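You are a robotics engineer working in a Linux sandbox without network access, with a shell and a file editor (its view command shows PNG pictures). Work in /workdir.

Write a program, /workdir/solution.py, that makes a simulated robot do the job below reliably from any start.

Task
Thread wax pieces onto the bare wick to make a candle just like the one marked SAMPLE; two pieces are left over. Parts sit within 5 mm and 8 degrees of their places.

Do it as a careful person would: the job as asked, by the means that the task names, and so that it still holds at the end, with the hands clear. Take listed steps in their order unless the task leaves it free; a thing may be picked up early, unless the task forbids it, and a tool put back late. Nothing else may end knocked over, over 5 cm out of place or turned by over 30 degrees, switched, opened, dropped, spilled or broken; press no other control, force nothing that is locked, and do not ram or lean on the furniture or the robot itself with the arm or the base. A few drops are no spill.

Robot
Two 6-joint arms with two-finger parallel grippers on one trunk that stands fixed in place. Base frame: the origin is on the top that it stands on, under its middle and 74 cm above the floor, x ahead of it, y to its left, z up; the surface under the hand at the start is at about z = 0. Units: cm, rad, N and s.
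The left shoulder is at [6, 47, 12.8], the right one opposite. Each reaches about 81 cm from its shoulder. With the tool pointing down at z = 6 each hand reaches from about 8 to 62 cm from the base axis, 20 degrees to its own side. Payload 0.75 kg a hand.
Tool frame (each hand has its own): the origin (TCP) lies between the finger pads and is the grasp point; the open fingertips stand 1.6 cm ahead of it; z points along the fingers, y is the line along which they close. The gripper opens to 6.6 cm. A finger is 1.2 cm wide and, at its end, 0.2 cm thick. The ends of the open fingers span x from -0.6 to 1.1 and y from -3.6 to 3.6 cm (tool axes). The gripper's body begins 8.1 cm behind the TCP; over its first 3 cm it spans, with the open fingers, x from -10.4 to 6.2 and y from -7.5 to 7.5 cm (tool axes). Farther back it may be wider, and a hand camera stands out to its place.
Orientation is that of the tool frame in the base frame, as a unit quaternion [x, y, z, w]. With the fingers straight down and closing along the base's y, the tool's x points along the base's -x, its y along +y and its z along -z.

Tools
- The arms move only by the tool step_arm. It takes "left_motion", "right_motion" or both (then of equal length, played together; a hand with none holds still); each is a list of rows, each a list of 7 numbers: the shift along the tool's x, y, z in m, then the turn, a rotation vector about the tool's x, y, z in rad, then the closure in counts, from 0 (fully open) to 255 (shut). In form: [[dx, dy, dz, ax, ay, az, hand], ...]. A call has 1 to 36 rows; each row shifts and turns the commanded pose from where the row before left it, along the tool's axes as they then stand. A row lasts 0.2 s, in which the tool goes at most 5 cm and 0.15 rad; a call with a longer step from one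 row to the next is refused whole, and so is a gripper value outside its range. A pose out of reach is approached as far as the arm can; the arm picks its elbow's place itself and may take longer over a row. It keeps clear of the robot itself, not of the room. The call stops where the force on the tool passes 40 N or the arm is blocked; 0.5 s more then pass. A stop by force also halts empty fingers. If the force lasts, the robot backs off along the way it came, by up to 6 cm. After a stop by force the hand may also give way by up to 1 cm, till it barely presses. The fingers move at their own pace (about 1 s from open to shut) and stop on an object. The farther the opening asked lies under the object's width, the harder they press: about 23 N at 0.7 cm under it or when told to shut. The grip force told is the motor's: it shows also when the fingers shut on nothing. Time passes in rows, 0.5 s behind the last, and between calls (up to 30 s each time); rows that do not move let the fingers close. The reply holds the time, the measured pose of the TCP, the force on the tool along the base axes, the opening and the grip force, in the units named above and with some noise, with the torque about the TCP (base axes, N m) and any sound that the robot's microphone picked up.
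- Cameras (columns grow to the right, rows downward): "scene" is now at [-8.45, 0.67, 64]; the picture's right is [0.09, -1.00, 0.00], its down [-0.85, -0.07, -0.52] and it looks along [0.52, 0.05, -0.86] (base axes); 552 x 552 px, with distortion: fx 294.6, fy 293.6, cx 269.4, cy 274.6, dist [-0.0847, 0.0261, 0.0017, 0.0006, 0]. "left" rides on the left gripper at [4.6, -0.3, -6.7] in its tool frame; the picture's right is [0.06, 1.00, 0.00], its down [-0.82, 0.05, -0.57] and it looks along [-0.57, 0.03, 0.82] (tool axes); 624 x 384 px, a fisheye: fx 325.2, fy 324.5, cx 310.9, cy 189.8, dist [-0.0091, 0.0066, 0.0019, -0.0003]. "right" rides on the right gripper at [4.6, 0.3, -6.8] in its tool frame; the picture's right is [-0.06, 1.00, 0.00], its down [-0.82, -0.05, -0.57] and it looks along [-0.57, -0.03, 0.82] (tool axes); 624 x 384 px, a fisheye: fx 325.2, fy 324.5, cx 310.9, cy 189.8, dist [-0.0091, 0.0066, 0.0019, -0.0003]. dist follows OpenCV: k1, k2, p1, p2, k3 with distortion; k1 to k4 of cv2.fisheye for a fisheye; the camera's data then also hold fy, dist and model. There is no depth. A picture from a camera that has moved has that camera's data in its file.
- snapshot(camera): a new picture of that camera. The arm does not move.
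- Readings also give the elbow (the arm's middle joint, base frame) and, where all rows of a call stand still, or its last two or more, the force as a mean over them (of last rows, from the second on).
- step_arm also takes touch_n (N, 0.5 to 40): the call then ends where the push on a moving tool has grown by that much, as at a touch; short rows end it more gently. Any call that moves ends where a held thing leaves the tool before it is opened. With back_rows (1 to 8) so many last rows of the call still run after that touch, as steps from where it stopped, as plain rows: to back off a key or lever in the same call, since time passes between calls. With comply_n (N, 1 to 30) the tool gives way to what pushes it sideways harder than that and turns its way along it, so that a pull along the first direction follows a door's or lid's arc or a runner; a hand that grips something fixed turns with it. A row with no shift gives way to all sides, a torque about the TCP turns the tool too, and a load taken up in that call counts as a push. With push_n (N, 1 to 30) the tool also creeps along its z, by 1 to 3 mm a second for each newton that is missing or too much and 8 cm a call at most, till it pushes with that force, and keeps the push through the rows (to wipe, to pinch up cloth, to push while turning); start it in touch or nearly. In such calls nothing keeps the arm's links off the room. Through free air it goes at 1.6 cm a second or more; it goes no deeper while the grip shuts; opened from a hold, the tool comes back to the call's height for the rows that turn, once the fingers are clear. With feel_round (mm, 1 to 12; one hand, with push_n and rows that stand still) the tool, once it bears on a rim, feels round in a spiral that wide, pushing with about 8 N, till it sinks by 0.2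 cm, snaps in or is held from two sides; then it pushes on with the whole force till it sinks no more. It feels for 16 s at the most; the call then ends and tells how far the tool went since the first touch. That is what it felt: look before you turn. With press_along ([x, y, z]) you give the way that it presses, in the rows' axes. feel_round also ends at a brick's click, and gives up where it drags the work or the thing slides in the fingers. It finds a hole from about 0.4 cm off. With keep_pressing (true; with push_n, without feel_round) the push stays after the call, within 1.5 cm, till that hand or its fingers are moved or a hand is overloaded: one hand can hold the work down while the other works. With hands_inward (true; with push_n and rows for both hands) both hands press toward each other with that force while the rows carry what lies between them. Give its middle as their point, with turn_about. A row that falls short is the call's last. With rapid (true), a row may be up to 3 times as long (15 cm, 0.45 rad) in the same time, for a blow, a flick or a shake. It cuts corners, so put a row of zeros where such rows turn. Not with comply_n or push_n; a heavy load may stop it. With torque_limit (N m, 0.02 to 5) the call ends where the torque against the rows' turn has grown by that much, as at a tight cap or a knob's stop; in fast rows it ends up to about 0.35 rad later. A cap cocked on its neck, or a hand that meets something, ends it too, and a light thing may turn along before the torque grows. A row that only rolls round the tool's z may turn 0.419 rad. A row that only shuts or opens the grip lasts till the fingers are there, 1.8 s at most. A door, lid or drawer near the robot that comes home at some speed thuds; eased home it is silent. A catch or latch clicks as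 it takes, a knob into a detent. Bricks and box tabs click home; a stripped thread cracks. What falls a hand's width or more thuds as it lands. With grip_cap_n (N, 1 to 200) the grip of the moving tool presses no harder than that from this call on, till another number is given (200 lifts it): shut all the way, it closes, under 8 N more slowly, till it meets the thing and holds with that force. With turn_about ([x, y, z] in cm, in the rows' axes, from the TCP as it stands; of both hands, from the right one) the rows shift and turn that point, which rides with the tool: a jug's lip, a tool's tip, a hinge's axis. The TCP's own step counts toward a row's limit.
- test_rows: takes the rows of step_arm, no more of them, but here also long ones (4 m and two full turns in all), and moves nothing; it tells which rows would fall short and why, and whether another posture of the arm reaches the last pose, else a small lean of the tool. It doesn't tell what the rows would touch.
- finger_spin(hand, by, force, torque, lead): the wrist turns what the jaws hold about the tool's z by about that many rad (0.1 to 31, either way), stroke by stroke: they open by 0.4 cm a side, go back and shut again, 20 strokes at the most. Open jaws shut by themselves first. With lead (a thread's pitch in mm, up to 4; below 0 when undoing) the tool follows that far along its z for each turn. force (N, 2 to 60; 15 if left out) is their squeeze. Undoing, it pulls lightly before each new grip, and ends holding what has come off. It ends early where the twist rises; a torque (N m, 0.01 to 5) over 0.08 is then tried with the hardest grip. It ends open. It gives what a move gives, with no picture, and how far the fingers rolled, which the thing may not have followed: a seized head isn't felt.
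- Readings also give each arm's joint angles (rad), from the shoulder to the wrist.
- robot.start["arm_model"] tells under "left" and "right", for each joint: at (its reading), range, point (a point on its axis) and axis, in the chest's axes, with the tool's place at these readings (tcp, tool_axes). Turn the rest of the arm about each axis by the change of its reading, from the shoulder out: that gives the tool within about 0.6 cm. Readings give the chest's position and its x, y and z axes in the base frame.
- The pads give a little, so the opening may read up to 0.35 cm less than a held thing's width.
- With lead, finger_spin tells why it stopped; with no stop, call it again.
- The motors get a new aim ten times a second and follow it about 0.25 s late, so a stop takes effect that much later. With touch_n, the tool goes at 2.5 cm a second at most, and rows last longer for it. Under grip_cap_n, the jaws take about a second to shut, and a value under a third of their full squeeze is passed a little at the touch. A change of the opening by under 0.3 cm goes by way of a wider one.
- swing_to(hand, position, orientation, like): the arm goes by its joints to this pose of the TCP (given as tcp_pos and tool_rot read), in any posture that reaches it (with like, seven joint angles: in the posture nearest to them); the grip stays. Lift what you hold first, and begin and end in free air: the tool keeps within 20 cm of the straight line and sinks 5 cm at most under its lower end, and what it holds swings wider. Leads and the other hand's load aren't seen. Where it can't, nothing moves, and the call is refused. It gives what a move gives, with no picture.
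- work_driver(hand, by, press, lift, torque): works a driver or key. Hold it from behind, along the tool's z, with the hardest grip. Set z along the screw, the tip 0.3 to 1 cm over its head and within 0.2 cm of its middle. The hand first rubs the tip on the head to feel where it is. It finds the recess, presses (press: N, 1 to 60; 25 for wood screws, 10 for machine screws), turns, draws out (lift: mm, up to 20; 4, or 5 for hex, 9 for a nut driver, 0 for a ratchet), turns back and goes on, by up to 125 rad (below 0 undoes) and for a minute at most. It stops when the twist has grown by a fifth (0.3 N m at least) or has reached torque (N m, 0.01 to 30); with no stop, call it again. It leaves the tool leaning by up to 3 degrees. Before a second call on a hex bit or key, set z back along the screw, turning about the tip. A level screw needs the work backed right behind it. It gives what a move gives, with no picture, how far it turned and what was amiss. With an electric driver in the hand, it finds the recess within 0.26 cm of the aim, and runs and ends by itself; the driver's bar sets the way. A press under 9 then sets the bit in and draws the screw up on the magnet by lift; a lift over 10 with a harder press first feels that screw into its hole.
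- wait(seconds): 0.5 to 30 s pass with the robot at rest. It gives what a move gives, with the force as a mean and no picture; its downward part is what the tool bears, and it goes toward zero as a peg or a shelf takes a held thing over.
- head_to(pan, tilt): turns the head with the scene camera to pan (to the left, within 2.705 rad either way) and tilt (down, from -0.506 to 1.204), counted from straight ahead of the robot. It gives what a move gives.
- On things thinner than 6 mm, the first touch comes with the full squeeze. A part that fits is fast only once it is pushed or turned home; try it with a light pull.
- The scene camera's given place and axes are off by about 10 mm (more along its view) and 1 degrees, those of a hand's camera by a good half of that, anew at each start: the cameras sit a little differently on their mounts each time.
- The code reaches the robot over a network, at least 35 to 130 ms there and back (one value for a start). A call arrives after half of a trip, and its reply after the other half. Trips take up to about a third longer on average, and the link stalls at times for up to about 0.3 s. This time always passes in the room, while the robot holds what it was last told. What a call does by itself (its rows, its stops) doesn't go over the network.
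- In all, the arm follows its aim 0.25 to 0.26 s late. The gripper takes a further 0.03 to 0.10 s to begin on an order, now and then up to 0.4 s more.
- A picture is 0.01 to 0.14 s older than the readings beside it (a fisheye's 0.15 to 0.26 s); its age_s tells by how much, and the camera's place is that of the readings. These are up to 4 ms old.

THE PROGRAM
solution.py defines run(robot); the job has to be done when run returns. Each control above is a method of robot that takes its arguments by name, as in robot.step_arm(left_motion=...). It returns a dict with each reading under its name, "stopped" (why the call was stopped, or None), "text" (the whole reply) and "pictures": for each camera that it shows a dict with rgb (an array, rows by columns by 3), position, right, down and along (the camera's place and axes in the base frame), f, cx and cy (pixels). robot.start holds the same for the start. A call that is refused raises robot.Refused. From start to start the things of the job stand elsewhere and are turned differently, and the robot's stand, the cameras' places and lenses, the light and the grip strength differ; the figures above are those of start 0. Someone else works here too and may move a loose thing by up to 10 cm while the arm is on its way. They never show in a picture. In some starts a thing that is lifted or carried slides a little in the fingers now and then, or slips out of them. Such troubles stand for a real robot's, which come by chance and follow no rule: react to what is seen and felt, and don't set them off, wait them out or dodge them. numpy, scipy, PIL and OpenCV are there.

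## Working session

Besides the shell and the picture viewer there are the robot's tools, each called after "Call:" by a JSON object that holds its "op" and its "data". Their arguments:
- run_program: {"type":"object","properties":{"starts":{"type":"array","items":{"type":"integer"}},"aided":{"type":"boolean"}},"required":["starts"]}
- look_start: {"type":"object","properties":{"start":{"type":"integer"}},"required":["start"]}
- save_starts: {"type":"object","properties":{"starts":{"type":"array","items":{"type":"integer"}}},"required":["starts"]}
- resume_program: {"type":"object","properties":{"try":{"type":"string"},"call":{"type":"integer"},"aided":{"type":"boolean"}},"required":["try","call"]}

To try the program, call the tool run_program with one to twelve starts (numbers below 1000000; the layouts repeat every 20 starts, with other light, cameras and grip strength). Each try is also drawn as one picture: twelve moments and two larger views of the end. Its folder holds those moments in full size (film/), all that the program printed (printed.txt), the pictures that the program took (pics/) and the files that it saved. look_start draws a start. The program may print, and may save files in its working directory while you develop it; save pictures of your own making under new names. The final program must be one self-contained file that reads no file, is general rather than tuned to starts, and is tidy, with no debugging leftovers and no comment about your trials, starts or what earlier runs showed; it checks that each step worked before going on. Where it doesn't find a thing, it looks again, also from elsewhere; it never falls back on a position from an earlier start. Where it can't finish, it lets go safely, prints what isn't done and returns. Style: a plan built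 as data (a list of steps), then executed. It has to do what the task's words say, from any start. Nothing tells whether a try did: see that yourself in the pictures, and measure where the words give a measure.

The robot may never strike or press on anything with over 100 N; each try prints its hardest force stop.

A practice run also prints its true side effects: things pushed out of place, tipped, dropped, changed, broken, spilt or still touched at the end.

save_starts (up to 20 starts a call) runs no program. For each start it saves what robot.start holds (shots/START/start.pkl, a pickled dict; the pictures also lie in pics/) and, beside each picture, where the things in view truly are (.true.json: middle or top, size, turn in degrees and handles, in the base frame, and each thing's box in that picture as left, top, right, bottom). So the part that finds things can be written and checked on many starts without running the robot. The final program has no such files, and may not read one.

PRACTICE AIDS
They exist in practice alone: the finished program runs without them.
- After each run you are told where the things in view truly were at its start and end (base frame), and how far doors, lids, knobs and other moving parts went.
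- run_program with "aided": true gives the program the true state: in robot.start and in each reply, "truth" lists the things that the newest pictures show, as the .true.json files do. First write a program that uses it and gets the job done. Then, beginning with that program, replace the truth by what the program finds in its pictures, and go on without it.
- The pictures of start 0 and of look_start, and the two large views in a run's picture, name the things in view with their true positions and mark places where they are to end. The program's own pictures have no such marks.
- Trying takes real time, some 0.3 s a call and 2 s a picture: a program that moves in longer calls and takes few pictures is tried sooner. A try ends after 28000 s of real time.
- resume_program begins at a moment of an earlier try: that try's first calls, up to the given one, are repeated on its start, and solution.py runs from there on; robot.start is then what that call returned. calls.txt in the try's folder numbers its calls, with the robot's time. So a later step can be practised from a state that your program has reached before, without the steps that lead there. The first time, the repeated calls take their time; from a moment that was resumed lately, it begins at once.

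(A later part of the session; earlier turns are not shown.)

```bash
cd /workdir; cat src/30_solids.py src/35_candle.py
```

```text
# ------------------------------------------------------------------ round things in pictures

@dataclass(frozen=True)
class Shape:
    """A convex round thing: its rings as (radius, height over its middle)."""
    name: str
    rings: tuple
    holed: bool = True
    half: tuple = None    # where only one half counts: the way to that half, in the camera's frame

    @property
    def radius(self):
        return max(r for r, _ in self.rings)

    @property
    def height(self):
        return 2 * max(z for _, z in self.rings)


def mirrored(*rings):
    return tuple((r, s * z) for r, z in rings for s in (1, -1))


DISC = Shape("disc", mirrored((2.7, 0.55), (2.5, 0.75)))
SMALL_DISC = Shape("small disc", mirrored((2.4, 0.55), (2.2, 0.75)))
BEAD = Shape("bead", mirrored((2.2, 0.52), (1.96, 0.92), (1.3, 1.1)))
CONE = Shape("cone", ((2.0, -1.1), (2.0, -0.12), (0.85, 1.1)))
DISH = Shape("dish", mirrored((5.5, 0.5), (5.4, 0.6)), holed=False)
HOLE_RADIUS, HOLE_SINK = 0.3, 0.1
WIDE_REACHES, FINE_REACHES = (10, 7, 5, 3, 2, 2), (4, 3, 2, 2)    # how many pixels a fit looks out, round by round


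@dataclass
class Sighting:
    """Where a round thing is in a camera's frame, and how well the picture bears that out."""
    centre: np.ndarray
    axis: np.ndarray
    support: float = 0.0
    fill: float = 0.0
    hole: float = 1.0

    @property
    def score(self):
        return self.support * self.fill * (0.8 + 0.2 * self.hole)


def outline(shape, centre, axis, count=96):
    """Points of a thing that lie on its outline as the camera sees it, evenly spaced."""
    angles = np.linspace(0, 2 * np.pi, 72, endpoint=False)
    frame = frame_along(axis)
    circle = np.column_stack([np.cos(angles), np.sin(angles)]) @ frame[:, :2].T
    if shape.half is not None:
        circle -= np.outer(np.minimum(circle @ shape.half, 0), shape.half)
    points = np.vstack([centre + r * circle + z * axis for r, z in shape.rings])
    seen = points @ frame_along(unit(centre))
    flat = seen[:, :2] / np.maximum(seen[:, 2:], 0.5)
    hull = cv2.convexHull((1000 * flat).astype(np.float32), returnPoints=False).ravel()
    hull = np.r_[hull, hull[0]]
    way = np.r_[0, np.cumsum(np.linalg.norm(np.diff(flat[hull], axis=0), axis=1))]
    at = np.linspace(0, way[-1], count, endpoint=False)
    return np.column_stack([np.interp(at, way, points[hull, k]) for k in range(3)])


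def outward(pixels):
    along = unit(np.roll(pixels, -1, axis=0) - np.roll(pixels, 1, axis=0))
    normals = np.column_stack([along[:, 1], -along[:, 0]])
    return normals * np.sign(np.sum(normals * (pixels - pixels.mean(axis=0))))


def find_edges(picture, like, pixels, normals, reach):
    """Along each normal, the offset at which the thing's colour ends, and how plain that is."""
    steps = np.arange(-reach - 3, reach + 3.1, 0.5)
    at = pixels[:, None] + steps[:, None] * normals[:, None]
    colour, member = picture.sample(picture.root, at), picture.sample(like, at)
    slope = ndimage.gaussian_filter1d(colour, 1.6, axis=1, order=1) * 2
    shade = unit(ndimage.gaussian_filter1d(colour, 1.6, axis=1))
    brightening = np.sum(slope * shade, axis=2)
    strength = np.sqrt(0.25 * brightening ** 2 + 2 * np.maximum(np.sum(slope ** 2, axis=2) - brightening ** 2, 0))
    member = ndimage.uniform_filter1d(member, 5, axis=1)
    inside, outside = member[:, :-12], member[:, 12:]
    middle = strength[:, 6:-6]
    peak = (middle >= strength[:, 5:-7]) & (middle > strength[:, 7:-5])
    merit = peak * np.tanh(middle / 0.5) * (0.15 + 0.85 * inside) * (1 - 0.75 * outside)
    best = np.argmax(merit * np.exp(-0.5 * (steps[6:-6] / reach) ** 2), axis=1)
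    rows = np.arange(len(best))
    before, here, after = (strength[rows, best + 6 + k] for k in (-1, 0, 1))
    fine = np.clip(0.5 * (before - after) / np.minimum(before - 2 * here + after, -1e-6), -0.5, 0.5)
    return steps[best + 6] + 0.5 * fine, merit[rows, best] * picture.shows(pixels, 2)


def silhouette(picture, shape, sighting):
    mask = np.zeros(picture.light.shape, np.uint8)
    pixels = picture.pixel(outline(shape, sighting.centre, sighting.axis, 48))
    return cv2.fillPoly(mask, [np.round(pixels * 8).astype(np.int32)], 1, shift=3).astype(bool)


def hole_of(shape, centre, axis):
    """The mouth of the hole on the side that faces the camera."""
    return centre - np.sign(axis @ centre) * axis * (shape.height / 2 - HOLE_SINK)


def find_hole(picture, shape, centre, axis, within):
    """The darkest hole-like spot within so many cm of where the hole should be, and its contrast."""
    mouth = hole_of(shape, centre, axis)
    middle = picture.pixel(mouth)
    spokes = picture.pixel(mouth + HOLE_RADIUS * frame_along(axis)[:, :2].T) - middle
    spread = spokes.T @ spokes + 0.8 * np.eye(2)
    reach = within * picture.focal[0] / np.linalg.norm(mouth)
    half = int(2.4 * np.sqrt(np.linalg.eigvalsh(spread)[-1])) + 1
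    size = half + int(reach) + 2
    grid = np.stack(np.meshgrid(*2 * [np.arange(-size, size + 1)]), axis=-1)
    patch = np.log(picture.sample(picture.rgb, grid + middle).mean(axis=2) + 12)
    offsets = grid[size - half:size + half + 1, size - half:size + half + 1]
    radii = np.sqrt(np.sum(offsets @ np.linalg.inv(spread) * offsets, axis=2))
    core, ring = soft((0.8 - radii) / 0.3), soft((radii - 1.5) / 0.2) * soft((2.2 - radii) / 0.2)
    sectors = [ring * (offsets @ way > 0) for way in ((1, 1), (1, -1), (-1, 1), (-1, -1))]
    inner, *outer = (cv2.filter2D(patch, -1, k / k.sum()) for k in [core] + sectors)
    contrast = np.where(np.linalg.norm(grid, axis=2) <= reach + 1, np.min(outer, axis=0) - inner, 0)
    plain = np.maximum(contrast - 0.7 * contrast.max(), 0)
    labels = ndimage.label(plain > 0)[0]
    plain *= labels == labels.ravel()[np.argmax(plain)]
    if plain.sum() == 0:
        return middle, 0.0
    return middle + np.tensordot(plain, grid, 2) / plain.sum(), float(contrast.max())


def fit_outline(picture, like, shape, guess, axis_doubt, depth_doubt=3.0, reaches=FINE_REACHES, hole_weight=8):
    """Shifts and tips a guess until the thing's outline and its hole lie where the picture has them."""
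    centre, axis = guess.centre.copy(), guess.axis.copy()
    for reach in reaches:
        points = outline(shape, centre, axis)
        normals = outward(picture.pixel(points))
        if shape.half is not None:
            uncut = (points - centre) @ shape.half > 0.2
            points, normals = points[uncut], normals[uncut]
        offsets, merit = find_edges(picture, like, picture.pixel(points), normals, reach)
        rim = len(points)
        if shape.holed:
            mouth = hole_of(shape, centre, axis)
            spot, contrast = find_hole(picture, shape, centre, axis, 0.11 * reach)
            points, normals = np.vstack([points, mouth, mouth]), np.vstack([normals, np.eye(2)])
            offsets = np.r_[offsets, spot - picture.pixel(mouth)]
            plain = soft((contrast - 0.25) / 0.15) * soft((abs(unit(mouth) @ axis) - 0.18) / 0.04)
            merit = np.r_[merit, 2 * [hole_weight * plain]]
        pixels = picture.pixel(points)
        tips = frame_along(axis)[:, :2].T
        motions = [np.tile(e, (len(points), 1)) for e in np.eye(3)] + [np.cross(t, points - centre) for t in tips]
        slopes = np.column_stack([np.sum((picture.pixel(points + 1e-3 * m) - pixels) * normals, axis=1) / 1e-3
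                                  for m in motions])
        prior = np.diag([0.3, 0.3, 0.3] + 2 * [1 / axis_doubt])
        prior[:3, :3] += np.outer(unit(centre), unit(centre)) * (1 / depth_doubt - 0.3)
        pull = np.r_[0, 0, 0, tips @ np.cross(axis, guess.axis) / axis_doubt]
        lenient = np.r_[np.ones(rim), np.full(len(points) - rim, 3.0)]
        change = np.zeros(5)
        for spread in np.maximum(0.6, reach * np.array([0.6, 0.4, 0.25, 0.2])):
            weight = np.sqrt(merit) / (1 + ((offsets - slopes @ change) / (spread * lenient)) ** 2) * 0.6 / spread
            change = np.linalg.lstsq(np.vstack([slopes * weight[:, None], prior]),
                                     np.r_[offsets * weight, pull], rcond=None)[0]
        centre, axis = centre + change[:3], turn(change[3:] @ tips) @ axis
        if centre[2] < 3:
            return Sighting(guess.centre, guess.axis)
    left = np.abs(offsets - slopes @ change)
    found = Sighting(centre, axis, float(np.mean((left < 1.0)[:rim] & (merit > 0.08)[:rim])))
    if shape.holed:
        found.hole = float(plain * soft((2.5 - np.hypot(*left[rim:])) / 1.0))
    inside = silhouette(picture, shape, found)
    found.fill = float(like[inside].mean()) if inside.any() else 0.0
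    return found


def likely_places(picture, like, shape, guess, within, count=3):
    """Guesses shifted to where a patch of the colour has the thing's outline; within is in cm."""
    pixels = picture.pixel(outline(shape, guess.centre, guess.axis, 48))
    middle = pixels.mean(axis=0)
    half = int(1.3 * np.abs(pixels - middle).max()) + 3
    masks = [cv2.fillPoly(np.zeros((2 * half + 1,) * 2, np.float32),
                          [np.round((pixels - middle) * grow + half).astype(np.int32)], 1) for grow in (0.92, 1.08, 1.3)]
    ring = masks[2] - masks[1]
    kernel = masks[0] / masks[0].sum() - 0.6 * ring / max(ring.sum(), 1)
    match = cv2.filter2D(like.astype(np.float32), -1, kernel, borderType=cv2.BORDER_CONSTANT)
    rows, columns = np.indices(match.shape)
    distance = np.linalg.norm(guess.centre)
    away = np.hypot(columns - middle[0], rows - middle[1]) * distance / picture.focal[0] / within
    match = np.where(away < 1, match - 0.1 * away ** 2, -1)
    places = []
    for _ in range(count):
        row, column = np.unravel_index(np.argmax(match), match.shape)
        if match[row, column] < 0.12:
            break
        swing = turn_between(picture.ray(middle), picture.ray(np.array([column, row], float)))
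        places.append(Sighting(swing @ guess.centre, guess.axis))
        match[np.hypot(columns - column, rows - row) < 0.7 * half] = -1
    return places


def tipped(axis, degrees, count):
    """Axes that lean by so much from the given one, all the way round."""
    frame = frame_along(axis)
    return [turn(np.radians(degrees) * (frame @ [np.cos(a), np.sin(a), 0])) @ axis
            for a in np.linspace(0, 2 * np.pi, count, endpoint=False)]


def sight(picture, like, shape, guess, within, axis_doubt, other_axes=(), depth_doubt=3.0):
    """The best fit of a thing of that likeness and shape near a guess; its score is 0 where there is none."""
    def merit(fit):
        return fit.score * (1 - 0.4 * np.linalg.norm(np.cross(fit.axis, guess.axis)))

    def fit_from(start, reaches=WIDE_REACHES, **options):
        return fit_outline(picture, like, shape, start, axis_doubt, depth_doubt, reaches, **options)

    if guess.centre[2] < 3:
        return Sighting(guess.centre, guess.axis)
    best = fit_from(guess, FINE_REACHES)
    for axis in (guess.axis, *other_axes):
        for place in likely_places(picture, like, shape, Sighting(guess.centre, axis), within):
            fit = fit_from(place)
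            best = max(best, fit, fit_from(fit) if fit.score > 0.15 else fit, key=merit)
        if best.score > 0.8:
            return best
    for farther in 1 + 0.02 * depth_doubt * np.array([0, -1, 1, 0]) if best.score > 0.1 else ():
        best = max(best, fit_from(Sighting(best.centre * farther, best.axis), hole_weight=0), key=merit)
    return best


# The open finger's outline near its end as the hand's camera sees it (tool frame, the +y finger).
FINGER_EDGE = np.array([(1.4, 4.38, -0.8), (0.9, 3.4, 1.6), (0.9, 3.3, 1.6), (-0.1, 3.3, 1.6), (-0.63, 3.3, -1.5)])


def fit_mount(picture, rot, pos):
    """Corrects the camera's axes and place in the tool frame by where the open fingers show."""
    dark = soft((0.55 * np.percentile(picture.light[:200], 65) - picture.light) / 12).astype(np.float32)
    edges = [FINGER_EDGE * [1, side, 1] for side in (1, -1)]

    def seen(points, change):
        return picture.pixel((points - pos - change[:3]) @ rot @ turn(change[3:]))

    def solve(points, normals, targets, weight, change):
        slopes = np.column_stack([np.sum((seen(points, change + 1e-4 * e) - seen(points, change)) * normals, axis=1)
                                  for e in np.eye(6)]) / 1e-4
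        misses = np.sum((targets - seen(points, change)) * normals, axis=1)
        prior = np.diag([2, 2, 2, 150, 150, 150])
        return change + np.linalg.lstsq(np.vstack([slopes * weight[:, None], prior]),
                                        np.r_[misses * weight, -prior @ change], rcond=None)[0]

    change, corners = np.zeros(6), []
    rows, columns = np.indices(dark.shape)
    for edge in edges:
        corner = seen(edge[2], change)
        wedge = cv2.fillPoly(np.zeros((101, 101), np.uint8), [np.round(seen(edge, change) - corner + 50).astype(np.int32)], 1)
        band = (cv2.dilate(wedge, np.ones((17, 17))) - wedge).astype(np.float32)
        match = cv2.filter2D(dark, -1, wedge / np.float32(wedge.sum()) - band / band.sum())
        match[np.hypot(columns - corner[0], rows - corner[1]) > 70] = -1
        corners += 2 * [np.unravel_index(np.argmax(match), match.shape)[::-1]]
    for _ in range(3):
        change = solve(np.repeat([edge[2] for edge in edges], 2, axis=0), np.tile(np.eye(2), (2, 1)),
                       np.array(corners), np.ones(4), change)
    pieces = [(edge[k], edge[k + 1], edge[[0, 4]].mean(axis=0)) for edge in edges for k in (0, 2, 3)]
    points = np.vstack([np.linspace(a, b, 14)[1:-1] for a, b, _ in pieces])
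    for reach in (9, 6, 4, 2, 2):
        pixels, normals = seen(points, change), []
        for a, b, inside in (seen(np.array(piece), change) for piece in pieces):
            normal = unit(b - a)[::-1] * [1, -1]
            normals += 12 * [normal * np.sign(normal @ (a - inside))]
        offsets, merit = find_edges(picture, dark, pixels, np.array(normals), reach)
        weight = np.sqrt(merit) / (1 + (2 * offsets / reach) ** 2) * 0.4
        change = solve(points, np.array(normals), pixels + offsets[:, None] * normals, weight, change)
    return rot @ turn(change[3:]), pos + change[:3], float(np.mean((np.abs(offsets) < 1) & (merit > 0.1)))


# ------------------------------------------------------------------ the candle's parts

@dataclass(frozen=True)
class Piece:
    colour: str
    shape: Shape

    def __str__(self):
        return f"{self.colour} {self.shape.name}"


PIECES = [Piece(colour, shape) for shape, colours in (
    (DISC, "blue pink green white"), (SMALL_DISC, "orange"), (BEAD, "white yellow purple green"), (CONE, "red"))
    for colour in colours.split()]
LEFT_OVER = 2
WAX_COLOURS = sorted({piece.colour for piece in PIECES})
DISH_LEVEL = 1.25    # the middle of a dish's plate over the table
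WICK_TOP = 17.0      # the wick's tip over that middle
BOARD_HEIGHT = 0.9
MOVED_AT_MOST = 12.0


def height_of(layers):
    """How far the top of a stack is over the middle of its dish."""
    return DISH.height / 2 + sum(piece.shape.height for piece in layers)


def ridges(picture, foot, axis, heights, offsets, hidden):
    """On a grid along and across an axis, how much a strand as thick as the wick stands out there.

    From afar it counts as a line unlike both its flanks, from near as a pair of edges."""
    side = unit(np.cross(axis, foot))
    step, count = offsets[1] - offsets[0], len(offsets)
    core, edge, flank = (int(round(width / step)) for width in (0.12, 0.15, 0.28))
    wide = offsets[0] + step * np.arange(-flank, count + flank)
    pixels = picture.pixel(foot + heights[:, None, None] * axis + wide[:, None] * side)
    strip = ndimage.gaussian_filter1d(picture.sample(picture.root, pixels), 1.2, axis=0)

    def shifted(rows, by):
        return rows[:, flank + by:flank + by + count]

    def unshaded(colours, shade, part):
        return colours - part * shade * np.sum(colours * shade, axis=2, keepdims=True)

    slope = unshaded(ndimage.gaussian_filter1d(strip, 1.0, axis=1, order=1), unit(strip), 0.8)
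    edges = np.tanh(np.linalg.norm(slope, axis=2) / 0.1)
    strip = unshaded(strip, unit(strip.mean(axis=1, keepdims=True)), 0.6)
    left, way = shifted(strip, -flank), shifted(strip, flank) - shifted(strip, -flank)
    size = np.sum(way ** 2, axis=2) + 1e-3
    line = 0
    for by in range(-core, core + 1):
        rest = shifted(strip, by) - left
        part = np.clip(np.sum(rest * way, axis=2) / size, 0, 1)
        line = line + np.tanh(np.linalg.norm(rest - part[..., None] * way, axis=2) / 0.35) / (2 * core + 1)
    near = soft((np.linalg.norm(pixels[:, flank + edge] - pixels[:, flank - edge], axis=1)[:, None] - 7.5) / 1.2)
    response = (1 - 0.8 * near) * line + 0.8 * near * shifted(edges, -edge) * shifted(edges, edge)
    shown = picture.shows(pixels) & (picture.sample(hidden, pixels) == 0)
    return response * shifted(shown, -flank) * shifted(shown, flank), side


def find_wick(picture, foot, axis, low, high, within, hidden, slant=0.08):
    """The wick between two heights over a guessed foot, in the camera's frame.

    Gives the normal of the plane through camera and wick, and how plainly the wick stands out."""
    heights, offsets = np.arange(low, high, 0.1), np.arange(-within, within, 0.03)
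    response, side = ridges(picture, foot, axis, heights, offsets, hidden.astype(np.float32))
    shown = (response > 0).mean(axis=1) > 0.9
    if shown.sum() < 5:
        return side, 0.0
    heights, response = heights[shown], response[shown]
    middle, rows = heights.mean(), np.arange(len(heights))[:, None]
    slopes = np.linspace(-slant, slant, 41)
    sums = np.array([ndimage.map_coordinates(
        response, np.broadcast_arrays(rows, np.arange(len(offsets)) + slope * (heights[:, None] - middle) / 0.03),
        order=1).mean(axis=0) for slope in slopes])
    merit = sums - 0.02 * (slopes[:, None] / slant) ** 2 - 0.05 * (offsets / within) ** 2
    best_slope, best = np.unravel_index(np.argmax(merit), merit.shape)
    near = np.abs(offsets - offsets[best]) < 0.2
    weight = np.maximum(sums[best_slope] - 0.6 * sums[best_slope, best], 0) * near + 1e-9 * near
    point = foot + middle * axis + side * (weight @ offsets / weight.sum())
    normal = unit(np.cross(axis + slopes[best_slope] * side, point))
    return normal, float(sums[best_slope, best] - np.median(sums[best_slope]))


def wick_axis(picture, foot, axis, low, doubt):
    """The way from a dish's middle to its wick's tip, and how plainly the wick stands out.

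    The tip, guessed to about doubt cm, is where the strand as it looks lower down stops explaining the picture."""
    normal, plain = find_wick(picture, foot, axis, low, WICK_TOP - 0.8, 1.6, np.zeros(picture.light.shape, bool))
    start, axis = foot - normal * (normal @ foot), unit(axis - normal * (normal @ axis))
    heights, offsets = np.arange(max(low + 0.3, WICK_TOP - 6), WICK_TOP + 2.5, 0.04), np.linspace(-0.3, 0.3, 21)
    pixels = picture.pixel(start + heights[:, None, None] * axis + offsets[:, None] * normal)
    strip = ndimage.gaussian_filter1d(picture.sample(picture.root, pixels), 1.0, axis=0)
    behind = np.linspace(strip[:, 0], strip[:, -1], len(offsets), axis=1)
    cover = soft(1 - np.abs(offsets) / 0.13)[:, None]
    front = strip - (1 - cover) * behind
    strand = np.median(front[heights < max(low + 1.5, WICK_TOP - 2.5)], axis=0)
    gain = np.clip(np.sum(front * strand * cover, axis=(1, 2)) / np.sum(strand ** 2 * cover), 0.75, 1.25)
    with_strand, without = (np.sqrt(np.mean(rest ** 2 * cover, axis=(1, 2))) + 0.15
                            for rest in (front - gain[:, None, None] * strand, strip - behind))
    evidence = np.cumsum(np.clip(np.log(without / with_strand), -1, 1))
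    length = heights[np.argmax(0.8 * evidence - ((heights - 0.1 - WICK_TOP) / doubt) ** 2)] - 0.1
    ray = unit(start + length * axis)
    tip = ray * (ray @ foot - np.sqrt(max(WICK_TOP ** 2 - np.sum(np.cross(ray, foot) ** 2), 0)))
    return unit(tip - foot), plain


def stack_line(picture, foot, axis):
    """The foot and axis near a guess along which the most bands of wax colours are centred."""
    side = unit(np.cross(axis, foot))
    heights, offsets = np.arange(0, WICK_TOP, 0.2), np.arange(-7, 7.01, 0.1)
    pixels = picture.pixel(foot + heights[:, None, None] * axis + offsets[:, None] * side)
    across = np.abs(np.arange(-3.4, 3.41, 0.1))
    kernel = (across < 2.3) / np.sum(across < 2.3) - (across > 2.4) / np.sum(across > 2.4)
    bands = np.array([cv2.filter2D(picture.sample(picture.likeness(colour), pixels), -1, np.tile(kernel / 5, (5, 1)))
                      for colour in WAX_COLOURS if colour != "white"])
    rows, columns = np.arange(len(heights))[:, None], np.flatnonzero(np.abs(offsets) < 3.5)
    slopes = np.linspace(-0.08, 0.08, 17)
    merit = np.array([bands[:, rows, columns + np.round(slope * heights[:, None] / 0.1).astype(int)].max(axis=1).sum(axis=0)
                      for slope in slopes]) - 20 * slopes[:, None] ** 2
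    slope, column = np.unravel_index(np.argmax(ndimage.gaussian_filter(merit, 1)), merit.shape)
    return foot + offsets[columns[column]] * side, unit(axis + slopes[slope] * side)


def band_profile(picture, piece, foot, axis, heights):
    """For a piece standing at each height: how much its front has its colour, and how well its borders fit."""
    side = unit(np.cross(axis, foot))
    front = np.cross(axis, side)
    shape, like = piece.shape, picture.likeness(piece.colour)
    levels = [z + shape.height / 2 for r, z in shape.rings if r == shape.radius]
    levels, arc, flanks = np.linspace(min(levels), max(levels), 5), np.linspace(-60, 60, 9), [-90, 90]

    def mean_at(radius, degrees, rises):
        angles = np.radians(degrees)
        ring = radius * (np.outer(np.cos(angles), front) + np.outer(np.sin(angles), side))
        points = foot + (heights[:, None] + rises)[..., None, None] * axis + ring
        return picture.sample(like, picture.pixel(points)).mean(axis=(1, 2))

    wide = mean_at(shape.radius - 0.25, flanks, levels) - mean_at(shape.radius + 0.25, flanks, levels)
    below = mean_at(shape.radius, arc, levels[0] - np.array([0.3, 0.5]))
    return mean_at(shape.radius, arc, levels), np.maximum(wide, 0) / 2 + (1 - below) / 2


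def read_stack(picture, foot, axis):
    """The pieces of a whole candle from the bottom up, and how well the worst of them shows."""
    foot, axis = stack_line(picture, foot, axis)
    step = 0.1
    heights = np.arange(-3, WICK_TOP + 3, step)
    best = (0.0, [], 0.0)
    for farther in np.arange(-3, 3.1, 0.75):
        place = foot + farther * unit(foot - axis * (foot @ axis))
        profiles = {piece: band_profile(picture, piece, place, axis, heights) for piece in PIECES}
        stacks = {level: (-0.01 * (height - height_of([])) ** 2, [], 1.0) for level, height in enumerate(heights[:70])}
        for _ in range(len(PIECES) - LEFT_OVER):
            lower, stacks = stacks, {}
            for (level, (total, layers, worst)), piece, slip in product(lower.items(), PIECES, (-1, 0, 1)):
                top = level + int(round(piece.shape.height / step)) + slip
                if piece in layers or top >= len(heights):
                    continue
                front, borders = (profile[level] for profile in profiles[piece])
                gain = front * (borders if piece.colour == "white" else 0.5 + borders) - 0.08 * abs(slip)
                if top not in stacks or total + gain > stacks[top][0]:
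                    stacks[top] = total + gain, layers + [piece], min(worst, front)
        best = max([best, *stacks.values()], key=lambda stack: stack[0])
    return best[1], float(best[2])


# ------------------------------------------------------------------ the table in the scene camera

TABLE = np.mgrid[-14:62:0.4, -52:52:0.4]


def places_on_table(picture, like, shape, count):
    """Where on the table, best first, a patch of that likeness has the thing's size."""
    height = shape.height / 2 + BOARD_HEIGHT / 2
    grid = np.stack([*TABLE, np.full(TABLE.shape[1:], height)], axis=-1)
    local = picture.to_camera(grid)
    pixels = picture.pixel(local)
    shown = picture.shows(pixels) & (local[..., 2] > 0.5 * np.linalg.norm(local, axis=-1))
    radii = 0.4 * np.hypot(*np.mgrid[-20:21, -20:21])
    core, ring = radii < shape.radius - 0.1, np.abs(radii - shape.radius - 1.1) < 0.6
    match = cv2.filter2D(picture.sample(like, pixels) * shown, -1, core / core.sum() - 0.8 * ring / ring.sum())
    places = []
    for _ in range(count):
        best = np.unravel_index(np.argmax(match), match.shape)
        if match[best] < 0.25:
            break
        places.append(grid[best])
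        match[np.linalg.norm(grid - grid[best], axis=-1) < 1.5 * shape.radius] = 0
    return places


def covered_by(picture, foot, radius, height):
    """The pixels that an upright cylinder covers."""
    middle = Sighting(picture.to_camera(foot + height / 2 * UP), UP @ picture.rot)
    if middle.centre[2] < 0.3 * np.linalg.norm(middle.centre):
        return np.zeros(picture.light.shape, bool)
    return silhouette(picture, Shape("cylinder", mirrored((radius, height / 2))), middle)


def fit_on_table(picture, like, shape, place, axis_doubt):
    """The middle of a thing near a place on the table, and how well its outline and size fit there."""
    fit = fit_outline(picture, like, shape, Sighting(picture.to_camera(place), UP @ picture.rot), axis_doubt)
    centre = picture.on_level(picture.pixel(fit.centre), place[2])
    size = np.log(np.linalg.norm(picture.to_camera(centre)) / np.linalg.norm(fit.centre))
    return centre, fit.score * np.exp(-0.5 * (size / 0.15) ** 2)


def lit(picture):
    return soft((picture.light - 0.65 * np.percentile(picture.light, 70)) / 15)


def find_dishes(picture, layers, old_sample, old_dish):
    """The middles of the sample's dish and of the one with these layers on it; None for one that is not seen."""
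    white = picture.likeness("white") * lit(picture)
    stacked = np.maximum(white, picture.likeness(*(colour for colour in WAX_COLOURS if colour != "white")))
    dishes = []
    for place in places_on_table(picture, np.maximum(white, picture.likeness("blue")), DISH, 6):
        centre, score = fit_on_table(picture, stacked if layers else white, DISH, np.r_[place[:2], DISH_LEVEL], 0.02)
        column = covered_by(picture, centre + UP, 2.0, 14)
        shares = [picture.likeness(colour)[column].sum() / (column.sum() + 1) for colour in WAX_COLOURS if colour != "white"]
        dishes.append((centre, score, np.minimum(shares, 0.04).sum() / 0.04))

    def near(dish, old):
        return old is None or np.linalg.norm(dish[0] - old) < MOVED_AT_MOST

    sample = max((dish for dish in dishes if dish[2] > 3.5 and near(dish, old_sample)), key=lambda dish: dish[2], default=[None])
    dish = max((dish for dish in dishes if dish is not sample and dish[1] > 0.3 and near(dish, old_dish)),
               key=lambda dish: dish[1], default=[None])
    return sample[0], dish[0]


def find_pieces(picture, pieces, hidden):
    """The middles of these loose pieces, leaving out those that are not seen; hidden has a mask for each colour."""
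    found = {}
    for colour in WAX_COLOURS:
        alike = [piece for piece in pieces if piece.colour == colour]
        if not alike:
            continue
        like = picture.likeness(colour) * ~hidden[colour] * (lit(picture) if colour == "white" else 1)
        places = places_on_table(picture, like, alike[0].shape, 4 + len(alike))
        fits = [[fit_on_table(picture, like, piece.shape, place, 0.15) for place in places] + 2 * [(None, 0.12)]
                for piece in alike]
        choice = max(permutations(range(len(places) + 2), len(alike)),
                     key=lambda choice: np.prod([fit[k][1] for fit, k in zip(fits, choice)]))
        found.update({piece: fit[k][0] for piece, fit, k in zip(alike, fits, choice) if k < len(places)})
    return found
```

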